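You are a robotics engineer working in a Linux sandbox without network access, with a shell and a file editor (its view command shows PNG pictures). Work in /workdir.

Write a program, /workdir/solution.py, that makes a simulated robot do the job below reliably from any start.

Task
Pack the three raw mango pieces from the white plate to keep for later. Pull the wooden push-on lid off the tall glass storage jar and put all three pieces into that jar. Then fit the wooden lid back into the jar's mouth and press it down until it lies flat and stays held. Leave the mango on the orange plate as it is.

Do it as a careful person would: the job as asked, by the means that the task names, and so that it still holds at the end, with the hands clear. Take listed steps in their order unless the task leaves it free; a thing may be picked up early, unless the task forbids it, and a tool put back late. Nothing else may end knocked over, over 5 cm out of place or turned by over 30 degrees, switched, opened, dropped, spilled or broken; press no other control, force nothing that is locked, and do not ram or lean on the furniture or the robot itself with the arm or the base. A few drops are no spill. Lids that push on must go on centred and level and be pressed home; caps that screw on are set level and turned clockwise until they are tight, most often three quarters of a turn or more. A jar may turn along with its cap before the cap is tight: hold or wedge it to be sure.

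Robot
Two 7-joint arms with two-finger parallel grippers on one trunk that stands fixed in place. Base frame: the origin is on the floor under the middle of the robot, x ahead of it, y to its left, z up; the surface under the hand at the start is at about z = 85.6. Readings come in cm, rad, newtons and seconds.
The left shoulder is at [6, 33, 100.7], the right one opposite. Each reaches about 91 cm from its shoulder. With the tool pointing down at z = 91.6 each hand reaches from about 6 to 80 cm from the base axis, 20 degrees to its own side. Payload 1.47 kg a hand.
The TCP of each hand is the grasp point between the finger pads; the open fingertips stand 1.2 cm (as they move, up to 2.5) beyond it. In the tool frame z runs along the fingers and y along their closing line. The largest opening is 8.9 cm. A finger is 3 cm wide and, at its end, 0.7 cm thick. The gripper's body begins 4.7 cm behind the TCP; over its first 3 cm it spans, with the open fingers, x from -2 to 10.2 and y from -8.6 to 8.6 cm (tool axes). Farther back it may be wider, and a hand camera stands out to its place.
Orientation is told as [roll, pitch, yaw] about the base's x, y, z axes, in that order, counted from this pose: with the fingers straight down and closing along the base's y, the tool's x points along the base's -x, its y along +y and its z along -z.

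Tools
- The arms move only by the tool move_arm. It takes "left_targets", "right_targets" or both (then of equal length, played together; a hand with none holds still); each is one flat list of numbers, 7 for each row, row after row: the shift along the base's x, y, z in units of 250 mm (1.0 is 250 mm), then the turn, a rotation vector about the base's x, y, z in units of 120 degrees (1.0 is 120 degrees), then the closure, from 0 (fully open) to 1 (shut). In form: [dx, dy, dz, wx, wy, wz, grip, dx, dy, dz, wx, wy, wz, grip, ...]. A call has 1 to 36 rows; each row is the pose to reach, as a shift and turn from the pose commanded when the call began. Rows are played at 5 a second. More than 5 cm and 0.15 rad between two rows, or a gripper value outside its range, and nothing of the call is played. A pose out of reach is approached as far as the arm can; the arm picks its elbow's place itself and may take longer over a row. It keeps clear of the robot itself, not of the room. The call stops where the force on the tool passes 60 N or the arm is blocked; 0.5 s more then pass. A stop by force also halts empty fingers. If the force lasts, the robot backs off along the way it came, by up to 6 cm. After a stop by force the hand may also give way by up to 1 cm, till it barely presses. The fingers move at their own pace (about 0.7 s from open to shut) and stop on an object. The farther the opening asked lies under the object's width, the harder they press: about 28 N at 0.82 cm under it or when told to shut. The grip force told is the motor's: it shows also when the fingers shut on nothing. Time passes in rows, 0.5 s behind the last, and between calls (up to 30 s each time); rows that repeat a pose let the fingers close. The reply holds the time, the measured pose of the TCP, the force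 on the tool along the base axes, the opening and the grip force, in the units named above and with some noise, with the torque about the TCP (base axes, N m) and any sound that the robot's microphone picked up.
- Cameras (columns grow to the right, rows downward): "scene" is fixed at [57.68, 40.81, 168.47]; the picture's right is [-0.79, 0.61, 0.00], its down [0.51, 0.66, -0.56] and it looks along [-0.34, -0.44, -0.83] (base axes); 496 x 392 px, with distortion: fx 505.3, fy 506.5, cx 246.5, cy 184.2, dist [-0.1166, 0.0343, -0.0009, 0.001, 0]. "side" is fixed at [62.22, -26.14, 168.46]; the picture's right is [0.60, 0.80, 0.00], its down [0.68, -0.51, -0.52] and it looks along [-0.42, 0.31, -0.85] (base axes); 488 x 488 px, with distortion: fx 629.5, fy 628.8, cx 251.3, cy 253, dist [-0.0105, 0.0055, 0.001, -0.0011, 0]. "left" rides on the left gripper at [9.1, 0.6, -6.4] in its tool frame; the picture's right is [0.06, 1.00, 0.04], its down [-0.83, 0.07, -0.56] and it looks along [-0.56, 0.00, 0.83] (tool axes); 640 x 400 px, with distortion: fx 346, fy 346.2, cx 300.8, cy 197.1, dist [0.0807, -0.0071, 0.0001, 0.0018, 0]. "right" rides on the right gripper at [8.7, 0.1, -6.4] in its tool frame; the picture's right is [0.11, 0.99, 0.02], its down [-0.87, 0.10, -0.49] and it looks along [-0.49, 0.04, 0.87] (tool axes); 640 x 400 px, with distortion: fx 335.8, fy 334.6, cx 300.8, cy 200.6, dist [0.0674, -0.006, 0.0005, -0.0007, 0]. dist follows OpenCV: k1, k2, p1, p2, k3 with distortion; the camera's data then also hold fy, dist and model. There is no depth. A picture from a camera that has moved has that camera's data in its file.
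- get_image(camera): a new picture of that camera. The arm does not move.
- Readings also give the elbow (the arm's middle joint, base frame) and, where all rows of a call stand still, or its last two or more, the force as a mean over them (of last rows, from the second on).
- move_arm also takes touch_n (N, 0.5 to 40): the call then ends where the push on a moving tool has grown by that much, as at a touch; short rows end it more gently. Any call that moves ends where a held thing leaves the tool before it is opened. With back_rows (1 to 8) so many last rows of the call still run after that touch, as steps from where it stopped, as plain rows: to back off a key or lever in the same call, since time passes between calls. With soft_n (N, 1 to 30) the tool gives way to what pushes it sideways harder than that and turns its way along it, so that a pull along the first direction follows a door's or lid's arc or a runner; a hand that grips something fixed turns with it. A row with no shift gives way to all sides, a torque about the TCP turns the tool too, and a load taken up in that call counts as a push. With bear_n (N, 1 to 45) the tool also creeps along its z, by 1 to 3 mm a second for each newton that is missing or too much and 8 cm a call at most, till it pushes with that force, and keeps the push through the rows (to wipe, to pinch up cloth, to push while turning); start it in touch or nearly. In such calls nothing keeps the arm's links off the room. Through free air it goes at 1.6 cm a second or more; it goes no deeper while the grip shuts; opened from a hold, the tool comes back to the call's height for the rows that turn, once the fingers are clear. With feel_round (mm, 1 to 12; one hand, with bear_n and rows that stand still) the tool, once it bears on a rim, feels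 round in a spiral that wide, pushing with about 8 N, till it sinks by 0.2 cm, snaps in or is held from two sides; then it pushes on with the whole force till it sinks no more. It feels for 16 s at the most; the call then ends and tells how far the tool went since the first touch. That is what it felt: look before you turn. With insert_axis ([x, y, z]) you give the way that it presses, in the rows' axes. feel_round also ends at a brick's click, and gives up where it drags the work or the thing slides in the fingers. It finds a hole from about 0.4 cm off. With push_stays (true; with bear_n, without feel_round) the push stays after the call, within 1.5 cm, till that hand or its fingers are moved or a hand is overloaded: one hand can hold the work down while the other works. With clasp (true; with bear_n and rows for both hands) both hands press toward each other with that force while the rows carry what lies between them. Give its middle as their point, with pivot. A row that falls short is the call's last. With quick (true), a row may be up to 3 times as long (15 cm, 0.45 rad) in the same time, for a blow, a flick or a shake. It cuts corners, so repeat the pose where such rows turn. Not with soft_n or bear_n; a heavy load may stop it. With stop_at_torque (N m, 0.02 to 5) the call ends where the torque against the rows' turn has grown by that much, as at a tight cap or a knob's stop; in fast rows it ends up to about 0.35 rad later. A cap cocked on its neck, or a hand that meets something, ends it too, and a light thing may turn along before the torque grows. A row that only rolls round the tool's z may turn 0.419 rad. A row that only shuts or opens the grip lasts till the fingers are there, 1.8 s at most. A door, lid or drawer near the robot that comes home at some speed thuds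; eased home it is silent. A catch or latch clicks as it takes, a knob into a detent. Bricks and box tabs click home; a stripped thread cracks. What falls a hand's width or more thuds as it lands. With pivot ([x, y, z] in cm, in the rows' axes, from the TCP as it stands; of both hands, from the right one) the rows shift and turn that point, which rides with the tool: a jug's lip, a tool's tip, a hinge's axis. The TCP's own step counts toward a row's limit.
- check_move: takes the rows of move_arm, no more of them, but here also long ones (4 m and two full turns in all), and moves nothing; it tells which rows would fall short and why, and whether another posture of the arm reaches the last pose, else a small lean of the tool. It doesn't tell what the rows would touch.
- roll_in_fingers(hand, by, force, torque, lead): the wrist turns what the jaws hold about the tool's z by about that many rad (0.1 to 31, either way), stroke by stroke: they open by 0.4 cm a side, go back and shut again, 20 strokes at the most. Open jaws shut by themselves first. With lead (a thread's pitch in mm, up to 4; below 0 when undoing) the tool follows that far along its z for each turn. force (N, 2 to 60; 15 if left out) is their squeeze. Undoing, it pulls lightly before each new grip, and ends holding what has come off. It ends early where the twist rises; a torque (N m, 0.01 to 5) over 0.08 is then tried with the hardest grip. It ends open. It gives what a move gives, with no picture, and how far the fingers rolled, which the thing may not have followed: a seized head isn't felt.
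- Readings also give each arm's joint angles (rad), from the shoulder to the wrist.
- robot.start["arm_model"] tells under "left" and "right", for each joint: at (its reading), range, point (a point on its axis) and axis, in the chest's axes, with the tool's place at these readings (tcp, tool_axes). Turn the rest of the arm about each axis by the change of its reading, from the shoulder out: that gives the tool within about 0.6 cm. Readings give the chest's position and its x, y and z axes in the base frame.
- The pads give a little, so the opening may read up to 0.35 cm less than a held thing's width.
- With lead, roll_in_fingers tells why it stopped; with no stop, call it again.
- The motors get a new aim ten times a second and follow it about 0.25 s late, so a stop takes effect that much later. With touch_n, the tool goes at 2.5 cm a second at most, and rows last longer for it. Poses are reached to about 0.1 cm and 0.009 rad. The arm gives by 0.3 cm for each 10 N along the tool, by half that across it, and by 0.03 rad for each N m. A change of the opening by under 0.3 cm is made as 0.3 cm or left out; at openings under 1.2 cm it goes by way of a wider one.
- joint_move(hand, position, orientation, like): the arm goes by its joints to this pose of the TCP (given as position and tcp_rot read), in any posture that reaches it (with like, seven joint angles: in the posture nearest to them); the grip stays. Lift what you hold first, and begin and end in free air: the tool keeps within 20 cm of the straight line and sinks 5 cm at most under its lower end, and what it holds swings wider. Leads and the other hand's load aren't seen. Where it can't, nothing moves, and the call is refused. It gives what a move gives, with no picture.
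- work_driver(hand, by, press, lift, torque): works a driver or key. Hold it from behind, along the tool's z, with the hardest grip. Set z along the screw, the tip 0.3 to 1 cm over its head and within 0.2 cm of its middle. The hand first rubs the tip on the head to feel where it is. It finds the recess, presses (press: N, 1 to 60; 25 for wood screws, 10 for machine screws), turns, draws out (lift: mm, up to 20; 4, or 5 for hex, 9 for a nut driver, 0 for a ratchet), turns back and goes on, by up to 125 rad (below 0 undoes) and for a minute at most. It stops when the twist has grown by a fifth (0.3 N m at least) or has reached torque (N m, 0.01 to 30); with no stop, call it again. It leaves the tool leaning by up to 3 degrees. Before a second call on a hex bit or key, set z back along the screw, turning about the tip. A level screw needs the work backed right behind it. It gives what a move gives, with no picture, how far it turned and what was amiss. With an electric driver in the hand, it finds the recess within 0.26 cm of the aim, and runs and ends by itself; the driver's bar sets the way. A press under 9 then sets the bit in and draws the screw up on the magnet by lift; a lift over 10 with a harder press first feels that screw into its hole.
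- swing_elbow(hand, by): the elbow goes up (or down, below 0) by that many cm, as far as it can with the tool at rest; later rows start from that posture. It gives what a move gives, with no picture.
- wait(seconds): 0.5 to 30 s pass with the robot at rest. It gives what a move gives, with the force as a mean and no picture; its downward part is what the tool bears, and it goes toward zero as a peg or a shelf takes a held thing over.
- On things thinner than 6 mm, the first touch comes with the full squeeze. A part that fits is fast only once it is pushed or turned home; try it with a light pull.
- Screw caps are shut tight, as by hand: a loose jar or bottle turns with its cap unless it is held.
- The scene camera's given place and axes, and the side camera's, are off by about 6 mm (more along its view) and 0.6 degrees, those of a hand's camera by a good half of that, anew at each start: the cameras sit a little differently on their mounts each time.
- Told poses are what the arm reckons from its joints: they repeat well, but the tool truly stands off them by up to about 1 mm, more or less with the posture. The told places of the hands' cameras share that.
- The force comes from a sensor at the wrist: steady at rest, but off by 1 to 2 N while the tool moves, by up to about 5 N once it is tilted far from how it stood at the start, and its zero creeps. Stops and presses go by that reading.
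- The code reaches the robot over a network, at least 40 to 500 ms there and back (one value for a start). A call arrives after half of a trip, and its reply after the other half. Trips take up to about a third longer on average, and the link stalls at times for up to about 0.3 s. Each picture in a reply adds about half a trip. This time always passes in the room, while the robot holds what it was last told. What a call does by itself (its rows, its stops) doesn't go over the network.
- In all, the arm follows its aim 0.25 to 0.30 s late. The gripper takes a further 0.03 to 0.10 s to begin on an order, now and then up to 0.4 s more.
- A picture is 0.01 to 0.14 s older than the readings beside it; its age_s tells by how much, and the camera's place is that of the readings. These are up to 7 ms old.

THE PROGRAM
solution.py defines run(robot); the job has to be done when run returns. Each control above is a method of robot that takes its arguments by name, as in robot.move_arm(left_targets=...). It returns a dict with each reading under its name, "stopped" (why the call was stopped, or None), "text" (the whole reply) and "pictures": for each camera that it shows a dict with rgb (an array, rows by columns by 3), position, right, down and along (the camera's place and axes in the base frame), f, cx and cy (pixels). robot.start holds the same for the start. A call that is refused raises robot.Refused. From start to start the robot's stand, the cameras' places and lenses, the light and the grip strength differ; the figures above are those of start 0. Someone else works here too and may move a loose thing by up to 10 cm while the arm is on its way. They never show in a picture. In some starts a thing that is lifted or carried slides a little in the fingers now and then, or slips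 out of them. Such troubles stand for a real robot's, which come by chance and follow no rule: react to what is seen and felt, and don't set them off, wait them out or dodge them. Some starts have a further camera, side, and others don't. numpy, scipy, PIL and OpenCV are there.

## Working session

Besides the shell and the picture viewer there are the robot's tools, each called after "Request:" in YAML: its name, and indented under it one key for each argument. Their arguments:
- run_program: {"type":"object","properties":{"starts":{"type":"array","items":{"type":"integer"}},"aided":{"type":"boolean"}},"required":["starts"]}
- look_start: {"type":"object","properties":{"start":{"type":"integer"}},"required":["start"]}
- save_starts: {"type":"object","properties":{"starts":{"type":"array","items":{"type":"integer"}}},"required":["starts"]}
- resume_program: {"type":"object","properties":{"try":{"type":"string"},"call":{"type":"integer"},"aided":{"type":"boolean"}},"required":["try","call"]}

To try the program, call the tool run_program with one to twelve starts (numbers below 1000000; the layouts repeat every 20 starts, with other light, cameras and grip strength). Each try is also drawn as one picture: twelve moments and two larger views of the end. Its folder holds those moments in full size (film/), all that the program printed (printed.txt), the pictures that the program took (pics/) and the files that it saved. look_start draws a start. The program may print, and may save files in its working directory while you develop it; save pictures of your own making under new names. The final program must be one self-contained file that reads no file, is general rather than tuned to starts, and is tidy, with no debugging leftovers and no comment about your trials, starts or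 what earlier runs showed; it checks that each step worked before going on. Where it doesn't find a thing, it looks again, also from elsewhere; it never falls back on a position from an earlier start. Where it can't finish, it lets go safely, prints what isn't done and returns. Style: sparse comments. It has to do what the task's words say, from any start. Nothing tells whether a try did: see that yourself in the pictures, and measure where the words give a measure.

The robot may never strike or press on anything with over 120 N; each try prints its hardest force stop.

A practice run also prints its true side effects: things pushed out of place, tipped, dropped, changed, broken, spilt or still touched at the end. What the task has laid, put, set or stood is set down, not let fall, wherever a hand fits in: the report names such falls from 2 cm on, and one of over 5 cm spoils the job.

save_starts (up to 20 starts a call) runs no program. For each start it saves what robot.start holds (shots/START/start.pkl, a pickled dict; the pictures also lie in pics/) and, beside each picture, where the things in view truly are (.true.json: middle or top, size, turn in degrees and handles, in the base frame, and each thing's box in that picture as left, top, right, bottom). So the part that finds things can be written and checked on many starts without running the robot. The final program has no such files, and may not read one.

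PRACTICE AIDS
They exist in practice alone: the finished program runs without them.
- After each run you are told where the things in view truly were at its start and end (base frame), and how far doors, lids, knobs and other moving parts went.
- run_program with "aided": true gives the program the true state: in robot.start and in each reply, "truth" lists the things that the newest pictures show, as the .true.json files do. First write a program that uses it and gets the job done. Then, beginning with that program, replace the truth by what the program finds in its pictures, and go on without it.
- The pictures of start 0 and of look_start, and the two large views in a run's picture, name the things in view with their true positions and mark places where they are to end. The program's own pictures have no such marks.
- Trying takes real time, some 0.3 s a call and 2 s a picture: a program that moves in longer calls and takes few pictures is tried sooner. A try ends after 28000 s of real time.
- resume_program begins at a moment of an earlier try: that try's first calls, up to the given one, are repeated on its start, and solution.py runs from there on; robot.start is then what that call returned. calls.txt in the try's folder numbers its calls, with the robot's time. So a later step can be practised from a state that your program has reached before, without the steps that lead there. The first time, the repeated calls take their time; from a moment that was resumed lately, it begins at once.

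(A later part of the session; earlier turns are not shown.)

```bash
cd /workdir/dev && cat build.sh && wc -l p*.py debug.py common.py && cat p0_head.py p1_view.py
```

```text
#!/bin/bash
cd /workdir/dev; cat p[0-9]_*.py > ../solution.py
[ "$1" = dbg ] && cat debug.py >> ../solution.py
[ -n "$2" ] && cat $2 >> ../solution.py
python3 -c "import ast;ast.parse(open('/workdir/solution.py').read())"; wc -l ../solution.py
   79 p0_head.py
  130 p1_view.py
   98 p2_lid.py
  105 p3_plate.py
  137 p4_hand.py
  352 p5_job.py
   59 debug.py
   25 common.py
  985 total
"""Pack the mango pieces from the white plate into the storage jar and shut it.

The left hand holds the jar from the side; the right hand works from above.
Lengths are in cm, angles in degrees, forces in N.
"""
from collections import namedtuple

import cv2
import numpy as np
from scipy import ndimage
from scipy.optimize import least_squares
from scipy.spatial.transform import Rotation

UP = np.array([0.0, 0.0, 1.0])
TOOL_DOWN = np.diag([-1.0, 1.0, -1.0])
SHOULDER = {"left": np.array([6.0, 33.0, 100.7]), "right": np.array([6.0, -33.0, 100.7])}
FULL_OPEN = 8.9

# Nominal sizes: first guesses, refined by sight and touch.
COUNTER_Z = 85.6
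JAR_HEIGHT = 13.0
LID_RADIUS = 4.24
LID_DISC = 1.6
LID_HEIGHT = 2.5
PLATE_RADIUS = 10.0

LID_HOVER = 4.5

# Outline of an open finger as its own camera sees it: (x, y beyond the pad, z) in the tool frame.
FINGER_EDGES = [
    ((1.57, 0.67, -0.5), (1.57, 0.67, 0.8)),
    ((1.57, 0.58, 0.94), (1.57, 0.25, 0.94)),
    ((1.1, 0.0, 1.08), (-1.0, 0.0, 1.08)),
    ((-1.48, 0.0, 0.7), (-1.48, 0.0, -1.2)),
]

Piece = namedtuple("Piece", "middle lengthwise width strength")


class Failed(Exception):
    """A step could not be completed."""


# ---------------------------------------------------------------- geometry

def at(point, z):
    return np.array([point[0], point[1], z], float)


def heading(azimuth):
    return np.array([np.cos(np.radians(azimuth)), np.sin(np.radians(azimuth)), 0.0])


def azimuth_of(vector):
    return float(np.degrees(np.arctan2(vector[1], vector[0])))


def apart(a, b):
    return float(np.hypot(a[0] - b[0], a[1] - b[1]))


def ring(centre, radius, count):
    angles = np.linspace(0, 2 * np.pi, count, endpoint=False)
    return centre + radius * np.c_[np.cos(angles), np.sin(angles), np.zeros(count)]


def unit(vectors):
    return vectors / np.linalg.norm(vectors, axis=-1, keepdims=True)


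def tip_length(opening):
    """How far the fingertips stand beyond the TCP; they swing forward as they shut."""
    return float(np.sqrt(5.5 ** 2 - (opening / 2 - 0.9) ** 2) - 3.06)


def softened(misfit, scale):
    """Residuals whose squares give a Cauchy loss."""
    return np.sign(misfit) * scale * np.sqrt(np.log1p((misfit / scale) ** 2))


# ---------------------------------------------------------------- cameras

class View:
    """One picture with its camera model; fix is a correction (shift, turn) in camera axes."""

    def __init__(self, picture, fix=np.zeros(6)):
        self.rgb = np.asarray(picture["rgb"], np.float32)
        self.height, self.width = self.rgb.shape[:2]
        axes = np.array([picture["right"], picture["down"], picture["along"]], float).T
        self.position = np.array(picture["position"], float) + axes @ fix[:3]
        self.axes = axes @ Rotation.from_rotvec(fix[3:]).as_matrix()
        self.focal = np.array([picture["f"], picture.get("fy", picture["f"])], float)
        self.centre = np.array([picture["cx"], picture["cy"]], float)
        self.dist = np.array(picture.get("dist", np.zeros(5)), float)
        self.hidden = np.zeros((self.height, self.width), np.uint8)

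    def distort(self, xy):
        k1, k2, p1, p2, k3 = self.dist
        x, y = xy[..., 0], xy[..., 1]
        r2 = np.minimum(x * x + y * y, 3.0)
        gain = 1 + r2 * (k1 + r2 * (k2 + r2 * k3))
        return np.stack([x * gain + 2 * p1 * x * y + p2 * (r2 + 2 * x * x),
                         y * gain + 2 * p2 * x * y + p1 * (r2 + 2 * y * y)], -1)

    def project(self, points):
        local = (points - self.position) @ self.axes
        xy = np.clip(local[..., :2] / np.maximum(local[..., 2:], 1e-3), -5, 5)
        return self.distort(xy) * self.focal + self.centre

    def rays(self, pixels):
        seen = (np.asarray(pixels, float) - self.centre) / self.focal
        xy = seen.copy()
        for _ in range(12):
            xy += 0.9 * (seen - self.distort(xy))
        return unit(np.concatenate([xy, np.ones_like(xy[..., :1])], -1)) @ self.axes.T

    def on_plane(self, pixels, z):
        rays = self.rays(pixels)
        return self.position + rays * (z - self.position[2]) / np.minimum(rays[..., 2:], -1e-3)

    def shows(self, pixels, margin=2):
        limit = np.array([self.width, self.height]) - 1 - margin
        inside = ((pixels >= margin) & (pixels <= limit)).all(-1)
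        index = np.clip(pixels, 0, limit).astype(int)
        return inside & (self.hidden[index[..., 1], index[..., 0]] == 0)

    def hide(self, points):
        if ((points - self.position) @ self.axes[:, 2]).min() > 0.5:
            cv2.fillConvexPoly(self.hidden, cv2.convexHull(self.project(points).astype(np.int32)), 1)

    def hide_fingers(self, tcp, axes, opening):
        tip = tip_length(opening)
        profile = [(-0.15, tip + 0.1), (0.9, tip + 0.1), (1.4, tip - 2), (-0.15, tip - 5.5), (1.6, tip - 5.5)]
        knuckle = [(0, tip - 3.5), (2.2, tip - 3.5), (4, tip - 5.5), (0, tip - 5.5)]
        for side in (-1, 1):
            for part in (profile, knuckle):
                corners = [(x, side * (opening / 2 + y), z) for y, z in part for x in (-1.7, 1.7)]
                self.hide(tcp + np.array(corners) @ axes.T)

    def colours(self, blur):
        """Brightness, redness and yellowness; the last two are zero on grey."""
        rgb = cv2.GaussianBlur(self.rgb, (0, 0), blur)
        logs = np.log(rgb + 6)
        bright = rgb.mean(2)
        red, yellow = logs[..., 0] - logs[..., 1], logs[..., 1] - logs[..., 2]
        grey = (abs(red) < 0.15) & (abs(yellow) < 0.22) & (bright > 70) & (rgb.max(2) < 248)
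        if grey.any():
            red, yellow = red - np.median(red[grey]), yellow - np.median(yellow[grey])
        return bright, red, yellow


def sample(image, pixels):
    return ndimage.map_coordinates(image, [pixels[..., 1], pixels[..., 0]], order=1, mode="nearest")


def steepest_rise(image, pixels, normals, span):
    """Along each normal: the pixel where the image rises fastest, and the size of that step."""
    steps = np.arange(-span - 2, span + 2.01, 0.25)
    lines = sample(image, pixels[:, None] + steps[:, None] * normals[:, None])
    slope = ndimage.gaussian_filter1d(lines, 3, axis=1, order=1)
    best = slope[:, 8:-8].argmax(1) + 8
    rows = np.arange(len(pixels))
    return pixels + steps[best, None] * normals, lines[rows, best + 8] - lines[rows, best - 8]


def finger_outline(opening, edges=FINGER_EDGES):
    """Points on both fingers' outlines, the outline's direction there, and the finger's side."""
    points, tangents, sides = [], [], []
    for side in (-1, 1):
        for edge in edges:
            a, b = (np.array(edge) + [0, opening / 2, 0]) * [1, side, 1]
            count = 4 + int(6 * np.linalg.norm(b - a))
            points += list(np.linspace(a, b, count))
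            tangents += [side * unit(b - a)] * count
            sides += [side] * count
    return np.array(points), np.array(tangents), np.array(sides)


def calibrate(picture, tcp, axes, opening):
    """Correct a hand camera's pose by its open fingers. Returns the fix and the share that fits."""
    points, tangents, sides = finger_outline(opening)
    points, tangents = tcp + points @ axes.T, tangents @ axes.T
    view = View(picture)
    grey = cv2.GaussianBlur(view.rgb.max(2), (0, 0), 0.7)
    pixels = view.project(points)
    normals = unit(view.project(points + 0.01 * tangents) - pixels)[:, ::-1] * [-1, 1]

    found = pixels.copy()
    light = np.clip(grey, 20, 100)
    shifts = np.mgrid[-50:51:2, -50:51:2].reshape(2, -1).T
    for side in (-1, 1):
        own = sides == side
        moved = pixels[own] + shifts[:, None]
        inner = np.maximum(sample(light, moved - 4 * normals[own]), sample(light, moved - 9 * normals[own]))
        contrast = (sample(light, moved + 4 * normals[own]) - inner) * view.shows(moved)
        found[own] += shifts[contrast.sum(1).argmax()]

    def misfit(fix):
        return ((View(picture, fix).project(points) - found) * normals).sum(1)

    spread = np.array([0.2, 0.2, 0.5, 0.002, 0.002, 0.003])
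    fix, good = np.zeros(6), view.shows(found)
    for span in (7, 4, 3, 3):
        fix = least_squares(lambda f: np.r_[misfit(f)[good], 0.5 * f / spread], fix,
                            loss="soft_l1", f_scale=0.5, x_scale=spread).x
        found, step = steepest_rise(grey, View(picture, fix).project(points), normals, span)
        good = view.shows(found, 4) & (step > 20)
    return fix, (good & (abs(misfit(fix)) < 1)).sum() / max(view.shows(found, 4).sum(), 60)
```

```bash
cd /workdir/dev && cat p2_lid.py p3_plate.py
```

```text
# ---------------------------------------------------------------- the lid

# Side of the wooden disc with its rounded edge: (depth under the top, radius less the full one).
LID_PROFILE = np.array([(0, -0.4), (0.03, -0.25), (0.12, -0.12), (0.25, -0.03),
                        (0.4, 0), (0.8, 0), (1.2, 0), (LID_DISC, -0.02)])


def woodiness(view):
    bright, red, yellow = view.colours(0.8)
    tint = np.clip(yellow + np.clip(red, -0.1, 0.2), 0, 0.7)
    return tint * np.clip((0.5 - red) / 0.2, 0, 1) * np.clip((bright - 25) / 25, 0, 1)


def lid_misfit(origins, rays, top, radius):
    """How far each ray passes outside the lid, in about pixels."""
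    reach = (top[2] - LID_PROFILE[:, 0] - origins[:, 2:]) / np.minimum(rays[:, 2:], -0.02)
    offset = origins[:, None, :2] + reach[..., None] * rays[:, None, :2] - top[:2]
    distance = np.linalg.norm(offset, axis=2) + 1e-9
    outward = (offset * rays[:, None, :2]).sum(2) / distance
    slant = abs(rays[:, 2:]) / np.hypot(outward, rays[:, 2:])
    gap = ((distance - radius - LID_PROFILE[:, 1]) * slant).min(1)
    return 330 * gap / np.linalg.norm(origins - top, axis=1)


def lid_edges(view, wood, top, radius, span):
    """Rays to the wood's edge near where the lid should show, and how much of it is in view."""
    circles = np.vstack([ring(top - depth * UP, radius + less, 60) for depth, less in LID_PROFILE])
    hull = cv2.convexHull(view.project(circles).astype(np.float32))[:, 0].astype(float)
    hull = np.vstack([hull, hull[:1]])
    length = np.r_[0, np.linalg.norm(np.diff(hull, axis=0), axis=1).cumsum()]
    places = np.linspace(0, length[-1], 100, endpoint=False)
    pixels = np.c_[np.interp(places, length, hull[:, 0]), np.interp(places, length, hull[:, 1])]
    inward = unit(np.roll(pixels, -1, 0) - np.roll(pixels, 1, 0) + 1e-9)[:, ::-1] * [-1, 1]
    usable = view.shows(pixels, 4)
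    if unit(view.position - top)[2] < 0.5:
        # Seen from low down, the plug shows under the disc.
        usable &= inward[:, 1] > -0.4
    found, step = steepest_rise(wood, pixels, inward, span)
    return view.rays(found[usable & (step > 0.06)]), usable.sum()


def fit_lid(views, top, radius, spans=(8, 4, 3), free_radius=False):
    """Fit the lid's outline in the views. Returns its top's middle, radius and the share that fits."""
    woods = [woodiness(view) for view in views]
    state = np.r_[top, radius]
    stiffness = 5 if free_radius else 1e4
    for span in spans:
        edges = [lid_edges(view, wood, state[:3], state[3], span) for view, wood in zip(views, woods)]
        rays = np.vstack([e[0] for e in edges])
        origins = np.vstack([np.tile(view.position, (len(e[0]), 1)) for view, e in zip(views, edges)])
        if len(rays) < 20:
            return top, radius, 0.0

        def cost(s):
            misfit = lid_misfit(origins, rays, s[:3], s[3])
            return np.r_[softened(misfit, span / 4), stiffness * (s[3] - radius)]

        state = least_squares(cost, state, max_nfev=25).x
    close = abs(lid_misfit(origins, rays, state[:3], state[3])) < 1.8
    return state[:3], state[3], close.sum() / max(sum(e[1] for e in edges), 55 * len(views))


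def lid_candidates(view, radius):
    """Wood-coloured discs of the lid's shape, as (top, share that fits, relative brightness)."""
    wood = woodiness(view)
    bright = view.rgb.mean(2)
    compass = ring(np.zeros(3), 1, 48)[:, :2]
    result = []
    for level in (0.2, 0.36):
        mask = cv2.morphologyEx((wood > level).astype(np.uint8), cv2.MORPH_CLOSE, np.ones((3, 3)))
        depth = cv2.distanceTransform(np.pad(mask, 1), cv2.DIST_L2, 5)[1:-1, 1:-1].copy()
        for _ in range(8):
            _, size, _, seed = cv2.minMaxLoc(depth)
            if size < 10:
                break
            cv2.circle(depth, seed, int(2.2 * size), 0, -1)
            if any(np.linalg.norm(view.project(top) - seed) < size for top, _, _ in result):
                continue
            lines = np.array(seed) + np.arange(0, 3 * size)[:, None] * compass[:, None]
            lengths = (sample(mask.astype(np.float32), lines) < 0.5).argmax(1)
            border = lines[np.arange(len(lines)), lengths]
            usable = (lengths > 0) & view.shows(border)
            if usable.sum() < 20:
                continue
            rays = view.rays(border[usable])
            origins = np.tile(view.position, (len(rays), 1))
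            spread = np.percentile(np.linalg.norm(rays - view.rays(seed), axis=1), 75)
            guess = view.position + view.rays(seed) * radius / spread + 0.7 * UP
            guess = least_squares(lambda t: softened(lid_misfit(origins, rays, t, radius), 2), guess, max_nfev=25).x
            if np.median(abs(lid_misfit(origins, rays, guess, radius))) > 3:
                continue
            top, _, share = fit_lid([view], guess, radius, spans=(5, 3))
            if share > 0.65:
                patch = sample(bright, np.array(seed) + 0.6 * size * compass)
                result.append((top, share, np.median(patch) / np.percentile(bright, 75)))
    return result


# ---------------------------------------------------------------- the counter and the plate

CELL = 0.25


def floor_grid(middle, half_size, z, cell=CELL):
    steps = np.arange(-half_size, half_size, cell)
    x, y = np.meshgrid(middle[0] + steps, middle[1] + steps, indexing="ij")
    return np.stack([x, y, np.full_like(x, z)], -1)


def from_above(view, grid, blur):
    """The view's colour channels laid out on a level grid, and where the grid is in sight."""
    pixels = view.project(grid).astype(np.float32)
    maps = [cv2.remap(channel, pixels[..., 0], pixels[..., 1], cv2.INTER_LINEAR, borderMode=cv2.BORDER_REPLICATE)
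            for channel in view.colours(blur)]
    return (*maps, view.shows(pixels))


def average(image, kernel):
    return cv2.filter2D(image.astype(np.float32), -1, kernel.astype(np.float32), borderType=cv2.BORDER_CONSTANT)


def find_plate(view, near, counter_z):
    """The best round, white, plate-sized rim. Returns its middle and a score up to 1."""
    grid = floor_grid(near, 48, counter_z + 1.9)
    bright, red, yellow, seen = from_above(view, grid, 0.8)
    gx, gy = np.gradient(cv2.GaussianBlur(np.log(bright + 10), (0, 0), 0.7))
    weight = seen / (gx * gx + gy * gy + 0.012 ** 2)
    white = seen & (abs(red) < 0.13) & (abs(yellow) < 0.17) & (bright > 0.75 * np.median(view.rgb))

    dx, dy = np.mgrid[-48:49, -48:49] * CELL
    distance, angle = np.hypot(dx, dy), np.arctan2(dy, dx)
    score = np.zeros_like(bright)
    for radius in PLATE_RADIUS * np.array([0.93, 0.96, 0.99, 1.02, 1.05]):
        rim = np.exp(-0.5 * ((distance - radius) / 0.18) ** 2)
        rim /= rim.sum()
        along = (average((gx * gx - gy * gy) * weight, rim * np.cos(2 * angle))
                 + average(2 * gx * gy * weight, rim * np.sin(2 * angle)))
        score = np.maximum(score, along / np.maximum(average(seen, rim), 0.6))
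    disc = distance < 0.85 * PLATE_RADIUS
    score *= average(white, disc) > 0.7 * average(seen, disc) + 1
    best = np.unravel_index(score.argmax(), score.shape)
    return at(grid[best], counter_z), float(score[best])


def round_kernel(size):
    return cv2.getStructuringElement(cv2.MORPH_ELLIPSE, (size, size))


def free_counter(views, plate):
    """A grid round the plate and each point's distance from all that isn't bare counter."""
    grid = floor_grid(plate, 45, plate[2])
    from_plate = np.linalg.norm(grid - plate, axis=2)
    bare = np.zeros(from_plate.shape, bool)
    for view in views:
        bright, red, yellow, seen = from_above(view, grid, 1.0)
        smooth = np.log(cv2.medianBlur(bright.astype(np.uint8), 5) + 10.0)
        edges = np.hypot(*np.gradient(smooth)) > 0.045
        bare |= seen & ~edges & (abs(red) < 0.18) & (abs(yellow) < 0.2) & (bright > 0.42 * np.median(view.rgb))
    bare &= from_plate > PLATE_RADIUS + 0.5
    clearance = CELL * cv2.distanceTransform(np.pad(bare, 1).astype(np.uint8), cv2.DIST_L2, 5)[1:-1, 1:-1]
    regions, _ = ndimage.label(clearance > 1.2)
    beside_plate = np.isin(regions, regions[(from_plate < PLATE_RADIUS + 3) & (regions > 0)])
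    return grid, clearance * beside_plate


def find_pieces(view, near, counter_z):
    """Lone pale green blobs of a mango piece's size on a grey or white ground."""
    cell = 0.1
    grid = floor_grid(near, 24, counter_z + 1.1, cell)
    bright, red, yellow, seen = from_above(view, grid, 1.3)
    seen &= bright > 40
    coloured = seen & ((abs(red) > 0.2) | (yellow > 0.3) & (red > 0.09))
    levels = np.where(seen, np.clip(100 + 400 * yellow, 0, 255), 100).astype(np.uint8)
    tint = cv2.GaussianBlur((levels - cv2.medianBlur(levels, 51).astype(np.float32)) / 400, (0, 0), 0.8) * seen

    orange = cv2.morphologyEx((seen & (red > 0.42)).astype(np.uint8), cv2.MORPH_OPEN, round_kernel(5))
    from_orange = cell * cv2.distanceTransform(1 - orange, cv2.DIST_L2, 5)
    mask = cv2.morphologyEx((tint > 0.03).astype(np.uint8), cv2.MORPH_OPEN, round_kernel(3))
    blobs, _ = ndimage.label(cv2.morphologyEx(mask, cv2.MORPH_CLOSE, round_kernel(7)))
    directions = ring(np.zeros(3), 1, 72)[:36]
    pieces = []
    for label, box in enumerate(ndimage.find_objects(blobs), 1):
        own = blobs[box] == label
        strength = np.percentile(tint[box][own], 90)
        own &= tint[box] > 0.3 * strength
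        if strength < 0.055 or not 0.4 < own.sum() * cell ** 2 < 9 or from_orange[box].min() < 2.5:
            continue
        around = ring(at(np.argwhere(own).mean(0) + [box[0].start, box[1].start], 0), 2.2 / cell, 36)[:, 1::-1]
        if sample(coloured * 1.0, around).mean() > 0.3 or sample(seen * 1.0, around).mean() < 0.55:
            continue
        if np.median(red[box][own]) > 0.08:
            continue
        spans = grid[box][own] @ directions.T
        middle = at((spans.max(0) + spans.min(0)) @ directions / len(directions), grid[0, 0, 2])
        # Seen at a slant, the piece's height stretches its outline.
        sight = middle - view.position
        widths = np.ptp(spans, axis=0) - 0.9 * abs(directions @ sight / sight[2])
        if widths.max() < 4.6:
            across = (widths * np.roll(widths, 18) + widths).argmin()
            pieces.append(Piece(middle, azimuth_of(directions[across]) + 90, widths[across], strength))
    return pieces
```

```bash
cd /workdir/dev && cat p4_hand.py p5_job.py debug.py common.py
```

```text
# ---------------------------------------------------------------- the hands

UPRIGHT = np.zeros(3)


def tool_axes(yaw, lean=UPRIGHT):
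    """Fingers down and turned by yaw, then swung toward the level vector lean by its length."""
    swing = Rotation.from_rotvec(np.radians(np.cross(lean, UP)))
    return (swing * Rotation.from_euler("z", yaw, degrees=True)).as_matrix() @ TOOL_DOWN


def outward(position):
    return unit(at(position - SHOULDER["right"], 0))


def reachable(position, lean=0.0):
    """Whether the right hand gets there with its fingers leaning outward by that much."""
    sin, cos = np.sin(np.radians(lean)), np.cos(np.radians(lean))
    offset = position - SHOULDER["right"]
    out = np.linalg.norm(offset[..., :2], axis=-1) - 24.7 * sin - 7.6 * cos
    return np.hypot(out, offset[..., 2] + 24.7 * cos - 7.6 * sin) < 64


def least_lean(position):
    return outward(position) * next((lean for lean in range(0, 60, 3) if reachable(position, lean)), 60)


class Hand:
    def __init__(self, robot, side, readings):
        self.robot, self.side, self.readings = robot, side, readings
        self.closure = 0.0
        self.camera_fix = np.zeros(6)
        self.lens = self.gaze = None

    def read(self, name):
        return np.array(self.readings[f"{self.side}_{name}"], float)

    @property
    def position(self):
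        return self.read("position")

    @property
    def axes(self):
        return Rotation.from_euler("xyz", self.read("tcp_rot")).as_matrix() @ TOOL_DOWN

    @property
    def opening(self):
        return float(self.read("width"))

    @property
    def force(self):
        return self.read("contact_force")

    def holds(self, least, most):
        return least < self.opening < most and self.read("gripper_force") > 3

    def attitude(self):
        """Yaw, within the wrist's own range of turn, and lean."""
        fingers = self.axes[:, 2]
        lean = heading(azimuth_of(fingers)) * np.degrees(np.arctan2(np.hypot(*fingers[:2]), -fingers[2]))
        upright = Rotation.from_rotvec(np.radians(np.cross(UP, lean))).apply(self.axes[:, 0])
        lowest = -335 if self.side == "right" else -25
        return (azimuth_of(-upright) - lowest) % 360 + lowest, lean

    def send(self, rows, **options):
        targets = [float(value) for row in rows for value in (*row, self.closure)]
        reply = self.robot.move_arm(**{f"{self.side}_targets": targets}, **options)
        self.readings.update(reply)
        for line in reply["text"].splitlines():
            if line.startswith("heard"):
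                self.readings["sounds"] += line
        return reply["stopped"] is None

    def move(self, position, yaw=None, lean=None, step=4.5, **options):
        """Go in a straight line. Returns False if the move was stopped."""
        start = self.position
        yaw_now, lean_now = self.attitude()
        if lean is None:
            lean = lean_now if yaw is None else UPRIGHT
        if yaw is None:
            yaw = yaw_now
        turn = abs(yaw - yaw_now) + np.linalg.norm(lean - lean_now)
        count = int(max(np.linalg.norm(position - start) / step, turn / 8)) + 1
        path = [(start + s * (position - start),
                 tool_axes(yaw_now + s * (yaw - yaw_now), lean_now + s * (lean - lean_now)))
                for s in np.linspace(0, 1, count + 1)]
        # No single call turns by more than half a turn.
        batch = 21 if turn > 170 else 36
        for first in range(0, count, batch):
            origin, axes = path[first]
            rows = [np.r_[(p - origin) / 25, Rotation.from_matrix(r @ axes.T).as_rotvec(degrees=True) / 120]
                    for p, r in path[first + 1:first + 1 + batch]]
            if not self.send(rows, **options):
                return False
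        return True

    def shift(self, offset, **options):
        return self.move(self.position + offset, **options)

    def rise_to(self, z):
        if self.position[2] < z - 0.3:
            self.move(at(self.position, z))

    def set_opening(self, opening):
        self.closure = float(np.clip(1 - opening / FULL_OPEN, 0, 1))
        self.send(np.zeros((2, 6)))

    def picture(self):
        return self.robot.get_image(camera=self.side)["pictures"][self.side]

    def look(self, picture=None):
        view = View(picture or self.picture(), self.camera_fix)
        view.hide_fingers(self.position, self.axes, self.opening)
        return view

    def calibrate_camera(self):
        """Returns the view that served."""
        picture = self.robot.start["pictures"].get(self.side)
        if self.opening < FULL_OPEN - 0.2:
            self.set_opening(FULL_OPEN)
            picture = None
        best = -1
        for retry in range(3):
            if retry:
                self.shift(np.array([-4.0, 3.0 if self.side == "left" else -3.0, 0.0]))
            if retry or picture is None:
                picture = self.picture()
            fix, share = calibrate(picture, self.position, self.axes, self.opening)
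            if share > best:
                self.camera_fix, best = fix, share
            if best > 0.75:
                break
        view = self.look(picture)
        self.lens, self.gaze = (view.position - self.position) @ self.axes, view.axes[:, 2] @ self.axes
        return view


# ---------------------------------------------------------------- the job

class Packing:
    def __init__(self, robot):
        self.robot = robot
        self.readings = dict(robot.start, sounds="")
        self.left = Hand(robot, "left", self.readings)
        self.right = Hand(robot, "right", self.readings)
        self.jar = None  # middle of the lid's top with the jar shut
        self.first_place = None
        self.radius = LID_RADIUS
        self.counter_z = COUNTER_Z
        self.approach = -70.0  # azimuth in which the left hand points at the jar
        self.plate = None
        self.lid = None  # middle of the lid's top while it lies aside
        self.seat = None  # right TCP as it grips the lid on the shut jar
        self.packed = 0
        self.shut = False

    @property
    def jar_yaw(self):
        """Turns the right hand's camera away from the left hand."""
        return self.approach - 180

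    @property
    def travel_z(self):
        """The right fingertips, and what they hold, clear the open jar."""
        return self.jar[2] + 3

    def do(self):
        views = [hand.calibrate_camera() for hand in (self.left, self.right)]
        self.locate_jar(views)
        self.plate = max((find_plate(view, self.jar, self.counter_z) for view in views), key=lambda p: p[1])[0]
        self.hold_jar()
        self.bring_jar_in_reach()
        self.open_jar()
        self.fill_jar()
        self.close_jar()
        self.withdraw()

    # ------------------------------------------------------------ looking

    def view_of(self, target, yaw, distance):
        """Aim the right camera at the target and take a picture."""
        hand = self.right
        for angle in range(0, 61, 3):
            lean = angle * outward(target)
            position = target - tool_axes(yaw, lean) @ (hand.lens + distance * hand.gaze)
            position[2] = max(position[2], self.counter_z + JAR_HEIGHT + 4)
            if reachable(position, angle):
                break
        hand.move(position, yaw, lean)
        return hand.look()

    def locate_jar(self, views):
        """The storage jar's lid is paler and stands higher than the pickle jar's."""
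        spots = [(45, 5), (62, 5), (42, -12), (42, 20), (62, -12)]
        while True:
            found = [(min(top[2] - self.counter_z - JAR_HEIGHT, 1) + 6 * share + 6 * paleness, top)
                     for view in views for top, share, paleness in lid_candidates(view, self.radius)
                     if -2.2 < top[2] - self.counter_z - JAR_HEIGHT < 4]
            if found:
                self.jar = max(found, key=lambda f: f[0])[1]
                return
            if not spots:
                raise Failed("the storage jar was not found")
            self.left.rise_to(self.counter_z + 28)
            self.left.move(at((36, 32), self.left.position[2]))
            self.right.rise_to(self.counter_z + 22)
            views = [self.view_of(at(spots.pop(0), self.counter_z + JAR_HEIGHT), self.jar_yaw, 36)]

    def track_lid(self, views, guess, height_range=(-1.5, 1.5)):
        """The lid's top in these views, even if it has been moved; None if it isn't seen."""
        measure = len(views) > 1

        def guesses():
            yield guess
            for view in views:
                yield from (top for top, _, _ in sorted(lid_candidates(view, self.radius), key=lambda c: -c[2]))

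        for start in guesses():
            top, radius, share = fit_lid(views, start, self.radius, (14, 6, 3, 3), free_radius=measure)
            if share > 0.65 and height_range[0] < top[2] - guess[2] < height_range[1]:
                if abs(radius - self.radius) > 0.06:
                    self.radius = radius
                return top
        return None

    def survey(self, distance=30):
        """Look at the white plate, following it if it has been moved."""
        for turn, farther in ((0, 0), (25, 10), (-25, 18)):
            view = self.view_of(self.plate, self.jar_yaw + turn, distance + farther)
            plate, score = find_plate(view, self.plate, self.counter_z)
            if score > 0.5:
                moved, self.plate = apart(plate, self.plate), plate
                return self.view_of(plate, self.jar_yaw, distance) if moved > 3 or farther else view
        raise Failed("the white plate was not found")

    # ------------------------------------------------------------ the jar

    def choose_approach(self):
        """From the left, with the wrist well clear of its own shoulder."""
        for self.approach in range(-65, -96, -2):
            if apart(self.jar - 34 * heading(self.approach), SHOULDER["left"]) > 27:
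                break

    def beside_jar(self, gap, **options):
        along = heading(self.approach)
        return self.left.move(self.jar - gap * along - 5.5 * UP, self.approach + 180, 90 * along, **options)

    def jar_stayed(self, views, tolerance):
        top = self.track_lid(views, self.jar, (-2.5, 2.5))
        if top is None:
            return False
        moved, self.jar = apart(top, self.jar), top
        self.counter_z = top[2] - JAR_HEIGHT * self.radius / LID_RADIUS
        return moved < tolerance

    def hold_jar(self):
        for _ in range(6):
            if self.try_holding_jar():
                self.first_place = self.jar.copy()
                return
            self.release_jar()
            self.right.shift(12 * heading(self.approach))
            self.left.rise_to(self.counter_z + 22)
            self.locate_jar([self.view_of(self.jar, self.jar_yaw, 38)])
        raise Failed("the jar could not be held")

    def try_holding_jar(self):
        left, right = self.left, self.right
        self.choose_approach()
        along = heading(self.approach)
        if left.axes[2, 2] < -0.7:
            left.move(self.jar - 18 * along + 16 * UP, self.approach + 180)
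        left.move(self.jar - 11 * along + 9 * UP, self.approach + 180, 90 * along)
        if abs(right.attitude()[0] - self.jar_yaw) > 60:
            right.move(at(self.jar + [-4, -22, 0], self.jar[2] + 14).clip(None, [50, 0, 200]), self.jar_yaw)
        if not self.jar_stayed([self.view_of(self.jar, self.jar_yaw, 25)], 2.5):
            return False
        if not self.beside_jar(10, step=2, touch_n=10):
            return False
        if not self.jar_stayed([left.look(), right.look()], 2.5):
            return False
        if not self.beside_jar(6, step=1, touch_n=6):
            return False
        top = self.track_lid([right.look()], self.jar)
        if top is None or apart(top, self.jar) > 0.6 or not self.beside_jar(0.25, step=0.5, touch_n=6):
            return False
        left.set_opening(0)
        return left.holds(2 * self.radius - 0.7, FULL_OPEN)

    def release_jar(self):
        left = self.left
        if left.closure > 0:
            left.set_opening(FULL_OPEN)
        gap = apart(left.position, self.jar)
        if gap < 9 and left.position[2] < self.jar[2] + 4:
            left.shift((gap - 10) * heading(self.approach), step=1.5)

    def slide_jar(self, target):
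        """Slide the held jar over the counter."""
        left = self.left
        before = left.position
        arrived = left.shift(at(target - self.jar, 0.05), step=0.5, touch_n=8)
        self.jar = self.jar + at(left.position - before, 0)
        if not left.holds(2 * self.radius - 0.7, FULL_OPEN):
            raise Failed("the jar slipped from the hand")
        return arrived

    def bring_jar_in_reach(self):
        hover = self.jar[2] + LID_HOVER
        if reachable(at(self.jar, hover)):
            return
        views = [self.right.look(), self.survey()]
        grid, clearance = free_counter(views, self.plate)
        way = np.linalg.norm((grid - self.jar)[..., :2], axis=2)
        usable = reachable(grid + (hover - self.plate[2]) * UP) & (way < 22)
        usable &= np.linalg.norm(grid - self.plate, axis=2) > PLATE_RADIUS + 7
        score = np.where(usable, 4 * np.minimum(clearance, 5.5) - way, -np.inf)
        best = np.unravel_index(score.argmax(), score.shape)
        if not usable[best] or clearance[best] < 3:
            raise Failed("the jar is out of reach and there is no room to draw it closer")
        self.slide_jar(grid[best])

    # ------------------------------------------------------------ the lid

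    def holds_lid(self):
        return self.right.holds(2 * self.radius - 0.8, FULL_OPEN)

    def grip_lid(self, guess, yaw, height_range=(-1.5, 1.5)):
        """Centre the open hand over the lid by sight and grip it. Returns its top, or None."""
        hand = self.right
        top, nudge = guess, np.zeros(3)
        hand.closure = 0.0
        for _ in range(7):
            hover = top + LID_HOVER * UP
            if apart(hand.position, hover) > 2:
                above = at(hover, max(hover[2], min(hand.position[2], self.travel_z + 3)))
                hand.move(above, yaw, least_lean(above))
            hand.move(hover, yaw, least_lean(hover))
            seen = self.track_lid([hand.look()], top, height_range)
            if seen is None:
                return None
            moved, top = np.linalg.norm(seen - top), seen
            if moved > 0.8:
                continue
            hand.move(top + nudge + 1.7 * UP, yaw)
            hand.move(top + nudge - 0.15 * UP, yaw, step=0.3, touch_n=4)
            if hand.position[2] > top[2] + 0.3:
                # A fingertip has landed on the lid; the torque tells which.
                across = hand.axes[:, 1]
                nudge = nudge + 0.15 * across * np.sign(np.cross(UP, hand.read("moment")) @ across)
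                continue
            hand.set_opening(0)
            if self.holds_lid():
                return top
            hand.set_opening(FULL_OPEN)
        return None

    def parking_spot(self):
        """Bare counter beside the plate, with room for the hand."""
        views = [self.survey()]
        for side in (-90, -130):
            views.append(self.view_of(self.plate + 17 * heading(side), self.jar_yaw, 34))
            grid, clearance = free_counter(views, self.plate)
            from_jar = (grid - self.jar)[..., :2]
            usable = reachable(grid + 9 * UP) & (from_jar @ heading(self.approach)[:2] > 14) & (clearance > 6)
            usable &= np.linalg.norm((grid - SHOULDER["right"])[..., :2], axis=2) > 24
            if usable.any():
                score = np.where(usable, 12 * np.minimum(clearance, 8) - np.linalg.norm(from_jar, axis=2), -np.inf)
                return grid[np.unravel_index(score.argmax(), score.shape)]
        raise Failed("there is no room to lay the lid down")

    def open_jar(self):
        hand = self.right
        spot = self.parking_spot()
        top = self.grip_lid(self.jar, self.jar_yaw)
        if top is None:
            raise Failed("the lid could not be gripped")
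        self.seat = hand.position
        self.jar = at(self.seat, top[2])
        self.lid_in_hand = self.held_lid_offset()
        hand.shift(3.5 * UP, step=0.4)
        hand.move(at(spot, self.travel_z), self.jar_yaw, least_lean(at(spot, self.travel_z)))
        hand.move(spot + (LID_HEIGHT + 2.5) * UP, self.jar_yaw)
        hand.move(spot + (LID_HEIGHT - 1.5) * UP, self.jar_yaw, step=0.3, touch_n=3)
        self.lid = hand.position + 0.15 * UP
        self.counter_z = self.plate[2] = self.lid[2] - LID_HEIGHT
        hand.set_opening(FULL_OPEN)
        hand.rise_to(self.lid[2] + 6)

    def held_lid_offset(self):
        hand = self.right
        top, _, share = fit_lid([hand.look()], hand.position + 0.15 * UP, self.radius, (20, 10, 4, 3))
        return top - hand.position, share

    def close_jar(self):
        hand = self.right
        top = self.grip_lid(self.lid, self.jar_yaw)
        if top is None:
            raise Failed("the lid could not be gripped")
        hand.move(at(top, self.travel_z), self.jar_yaw, least_lean(at(top, self.travel_z)))
        hand.move(at(self.seat, self.travel_z), self.jar_yaw)
        hand.move(self.seat + 1.4 * UP, self.jar_yaw)
        self.held_lid_offset()
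        self.readings["sounds"] = ""
        hand.move(self.seat - 0.8 * UP, self.jar_yaw, step=0.15, touch_n=12)
        hand.set_opening(FULL_OPEN)
        hand.move(self.jar + LID_HOVER * UP, self.jar_yaw)
        self.track_lid([hand.look()], self.jar)
        hand.set_opening(3)
        hand.move(self.jar, self.jar_yaw, step=0.2, touch_n=25)
        hand.move(self.jar + LID_HOVER * UP, self.jar_yaw)

    # ------------------------------------------------------------ the pieces

    def pieces_in(self, view, near):
        return [piece for piece in find_pieces(view, near, self.counter_z)
                if apart(piece.middle, self.jar) > self.radius + 0.3]

    def fill_jar(self):
        for _ in range(10):
            if self.packed == 3:
                return
            pieces = self.pieces_in(self.survey(), self.plate)
            pieces = [piece for piece in pieces if apart(piece.middle, self.plate) < PLATE_RADIUS - 1]
            if not pieces:
                return
            if self.pick_piece(max(pieces, key=lambda piece: piece.strength)) and self.put_piece_in():
                self.packed += 1

    def piece_yaw(self, piece):
        return (piece.lengthwise - self.jar_yaw + 75) % 180 - 75 + self.jar_yaw

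    def pick_piece(self, piece):
        hand = self.right
        hand.closure = 1 - 3.8 / FULL_OPEN
        for _ in range(3):
            yaw = self.piece_yaw(piece)
            above = at(piece.middle, self.counter_z + 12)
            hand.move(above, yaw, least_lean(above))
            hand.move(at(piece.middle, self.counter_z + 7.5), yaw)
            near = [p for p in self.pieces_in(hand.look(), piece.middle) if apart(p.middle, piece.middle) < 3]
            if not near:
                break
            before, piece = piece, min(near, key=lambda p: apart(p.middle, piece.middle))
            if apart(piece.middle, before.middle) > 1.5:
                continue
            yaw = self.piece_yaw(piece)
            tip = tip_length(hand.opening)
            hand.move(at(piece.middle, self.counter_z + tip + 3), yaw)
            hand.move(at(piece.middle, self.counter_z + tip - 0.6), yaw, step=0.3, touch_n=2.5)
            hand.shift(0.4 * UP)
            for opening in np.arange(1.85, 0.4, -0.35):
                hand.set_opening(opening)
                if hand.read("gripper_force") > 5:
                    break
            hand.rise_to(self.counter_z + 12)
            return hand.holds(0.55, 3)
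        hand.rise_to(self.counter_z + 12)
        return False

    def put_piece_in(self):
        hand = self.right
        gate = at(self.jar + 10 * heading(self.approach), self.travel_z)
        hand.move(gate, self.jar_yaw, least_lean(gate))
        hand.move(at(self.jar, self.travel_z), self.jar_yaw)
        if not hand.holds(0.55, 3):
            return False
        rim = self.jar[2] - LID_DISC
        if not hand.move(at(self.jar, rim - 2.7), self.jar_yaw, step=0.5, touch_n=3):
            hand.shift(0.5 * UP)
        hand.set_opening(hand.opening + 0.45)
        hand.move(at(self.jar, self.travel_z + 1), self.jar_yaw, step=2.5)
        hand.look()
        hand.move(gate + UP, self.jar_yaw, least_lean(gate))
        return True

    def withdraw(self):
        self.right.shift(16 * heading(self.approach - 40) + 4 * UP)
        if apart(self.jar, self.first_place) > 2:
            self.slide_jar(self.first_place)
        self.release_jar()
        self.track_lid([self.left.look()], self.jar)
        self.left.rise_to(self.counter_z + 22)


def run(robot):
    job = Packing(robot)
    job.do()


# ---- development logging
import pickle as _pk, sys as _sys
np.set_printoptions(suppress=True, precision=2, linewidth=200, legacy='1.25')
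_print=print; _logf=[None]
def print(*a):
    if _logf[0] is None: _logf[0]=open('log.txt','w')
    _print(*a,file=_logf[0],flush=True)
    if _sys._getframe(1).f_code.co_name in('run','report'): _print(*a)
def _fmt(x):
    if isinstance(x,(float,np.floating)): return f'{x:.2f}'
    if isinstance(x,(tuple,list)): return '('+' '.join(_fmt(i) for i in x)+')'
    return 'view' if isinstance(x,View) else str(x)
def _who():
    f=_sys._getframe(2); n=[]
    while f:
        if isinstance(f.f_locals.get('self'),Packing) and f.f_code.co_name!='do': n.append(f.f_code.co_name)
        f=f.f_back
    return '<'.join(n[:2])
class _Log:
    def __init__(s,r): s.r=r; s.start=r.start; s.Refused=r.Refused; s.n=0; s.last=r.start; s.known={}
    def __getattr__(s,n):
        def f(**k):
            s.n+=1; r=getattr(s.r,n)(**k); print(f'{s.n} {n} {k}'); return r
        return f
    def truth(s,r):
        T=r.get('truth') or []
        jar=[t for t in s.start.get('truth',[]) if t['name']=='glass storage jar']
        for t in T:
            if t['name'] in('glass storage jar','lid','side plate') or t['name']=='raw mango piece' and jar and (t['centre'][1]<jar[0]['centre'][1]-4 or t['centre'][0]<jar[0]['centre'][0]+5):
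                k=s.known.setdefault(t['name'],[])
                if not any(np.linalg.norm(np.subtract(t['centre'],c))<.25 for c in (k if 'mango' in t['name'] else k[-1:])) or t['name']=='lid':
                    k.append(t['centre']); print('      TRUE',t['name'],t['centre'],'top',t['foot_top_z'][1],'yaw',t['yaw'],'tilt',t['tilt'])
    def move_arm(s,**k):
        s.n+=1; r=s.last=s.r.move_arm(**k); h='left' if 'left_targets' in k else 'right'
        extra=[l for l in r['text'].split('\n') if not l.startswith(('left_','right_','chest','t:','stopped','left joints','right joints'))]
        st=(r['stopped'] or '').replace('the force on the tool changed by as much as was asked','TOUCH').split('; the commanded')[0]
        print(f"{s.n} {r['t']} {_who()} {h[0].upper()}",r[h+'_position'],np.degrees(r[h+'_tcp_rot']).round().astype(int),'F',r[h+'_contact_force'],'w',r[h+'_width'],r[h+'_gripper_force'],*(['j',r[h+'_joint angles']] if h=='left' else []),st,*extra)
        return r
    def get_image(s,camera):
        s.n+=1; r=s.r.get_image(camera=camera); w=_who(); print(f'{s.n} pic {camera} {w}'); s.truth(r)
        p=dict(r['pictures'][camera]); p.pop('rgb'); j=_job[0]
        _pk.dump(dict(pic=p,cam=camera,who=w,truth=r.get('truth'),read={k:v for k,v in s.last.items() if k not in('pictures','truth')},fix=getattr(j,camera).camera_fix if camera in('left','right') else np.zeros(6),cz=j.counter_z,jar=j.jar,plate=j.plate,png=cv2.imencode('.png',np.asarray(r['pictures'][camera]['rgb']))[1]),open(f'c{s.n:03d}.pkl','wb'))
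        return r
def _spy(owner,name):
    f=owner[name] if isinstance(owner,dict) else getattr(owner,name,None)
    if f is None: return
    def g(*a,**k):
        r=f(*a,**k); print('    ->',name,_fmt(r)); return r
    owner.__setitem__(name,g) if isinstance(owner,dict) else setattr(owner,name,g)
for _n in ['calibrate','find_plate']: _spy(globals(),_n)
for _n in ['track_lid','pieces_in','parking_spot','held_lid_offset','grip_lid','pick_piece','put_piece_in','try_holding_jar','lid_is_home','press_lid','pieces_in_jar']: _spy(Packing,_n)
_job=[None]; _init=Packing.__init__
def _i(self,robot): _job[0]=self; _init(self,robot)
Packing.__init__=_i
_run=run
def run(robot):
    _logf[0]=None; l=_Log(robot); l.truth(robot.start); _run(l)
import pickle,json,glob,os,numpy as np,cv2
def load(s):
    d=pickle.load(open(f'/workdir/shots/{s}/start.pkl','rb'))
    T={}
    for f in glob.glob(f'/workdir/shots/{s}/pics/*.true.json'):
        for t in json.load(open(f))['things']:
            T[(t['name'],tuple(t.get('centre',t.get('top',[0]))))]=t
    return d,list(T.values())
def get(T,n): return [t for t in T if t['name']==n]
def mont(ims,cols,path,size=(640,400)):
    ims=[cv2.resize(np.ascontiguousarray(i),size,interpolation=cv2.INTER_AREA if i.shape[1]>size[0] else cv2.INTER_CUBIC) for i in ims]
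    while len(ims)%cols: ims.append(ims[0]*0)
    cv2.imwrite(path,np.vstack([np.hstack(ims[i:i+cols]) for i in range(0,len(ims),cols)])[:,:,::-1])
from scipy.spatial.transform import Rotation as Rot
R0=np.diag([-1.,1,-1])
def toolpose(d,h): return np.array(d[h+'_position'],float),Rot.from_euler('xyz',d[h+'_tcp_rot']).as_matrix()@R0
def proj(p,P):
    A=np.array([p['right'],p['down'],p['along']]); q=(np.atleast_2d(P)-p['position'])@A.T
    K=np.array([[p['f'],0,p['cx']],[0,p['fy'],p['cy']],[0,0,1]])
    return cv2.projectPoints(q,np.zeros(3),np.zeros(3),K,np.array(p['dist']))[0][:,0]
np.set_printoptions(suppress=True,linewidth=200,precision=2)
import time
def parts(g):
    for f in sorted(glob.glob('/workdir/dev/p[0-9]_*.py')): exec(compile(open(f).read(),f,'exec'),g)
S=sorted(int(s) for s in os.listdir('/workdir/shots'))
```

```bash
cd /workdir && ls runs; ls runs/006_start16 | head -80; cat dev/tpc.py
```

```text
003_start0
004_start0
005_start11
005_start15
006_start1
006_start13
006_start16
006_start2
006_start3
006_start4
006_start5
006_start6
006_start7
006_start8
c006.pkl
c008.pkl
c009.pkl
c011.pkl
c015.pkl
c017.pkl
c020.pkl
c024.pkl
c032.pkl
c035.pkl
c047.pkl
c050.pkl
c053.pkl
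c064.pkl
c067.pkl
c078.pkl
c081.pkl
c092.pkl
c095.pkl
c106.pkl
c109.pkl
c120.pkl
c123.pkl
c134.pkl
c137.pkl
c148.pkl
c151.pkl
c162.pkl
c165.pkl
c177.pkl
c184.pkl
c188.pkl
c195.pkl
calls.txt
film
film.png
log.txt
pics
printed.txt
solution.py
from common import *
parts(globals())
FX=pickle.load(open('fx.pkl','rb')); o=[]; ims=[]
for s in S:
    d,T=load(s); j=get(T,'glass storage jar')[0]; z=j['foot_top_z'][0]
    pcs=[t for t in get(T,'raw mango piece') if t['centre'][1]<j['centre'][1]-10]; true=np.mean([t['centre'] for t in pcs],0); vs=[]
    for h in('left','right'):
        v=View(d['pictures'][h],FX[s,h]); v.hide_fingers(*toolpose(d,h),8.89); t0=time.time(); vs.append(v)
    P=find_pieces(v,true,z); dt=time.time()-t0
    for t in pcs:
        m=[p for p in P if apart(p.middle,t['centre'])<1.5]
        if len(m)!=1: print(s,'miss',len(m),v.project(np.array(t['centre'])))
        else: o.append([*(m[0].middle-t['centre'])[:2],(m[0].lengthwise-t['yaw']+90)%180-90,m[0].width,m[0].strength,dt])
    for p in P:
        if min(apart(p.middle,t['centre']) for t in pcs)>1.5: print(s,'false',p.middle-true,round(p.strength,3),round(p.width,1))
    if s in(0,1,3,7,8,15,16,35):
        c,q=find_plate(v,j['centre'],z); g,cl=free_counter(vs,c); uv=v.project(g).astype(np.float32); im=cv2.remap(v.rgb,uv[...,0],uv[...,1],1)
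        im[cl>0]*=[.8,1,.8]; im[cl>6.5]*=[.6,1,.6]; ims.append(im.astype(np.uint8)[::-1,::-1])
print(np.percentile(o,[0,10,50,90,100],axis=0))
for n in(22,28,34,33):
    r,s=pickle.load(open(glob.glob(f'../runs/003_start0/p{n:02d}_*')[0],'rb')); h,p=list(r['pictures'].items())[0]; ims.append(p['rgb'][30:270,160:400] if h=='right' else p['rgb'][:,100:500])
mont(ims,4,'/tmp/a.png',(360,360))
```

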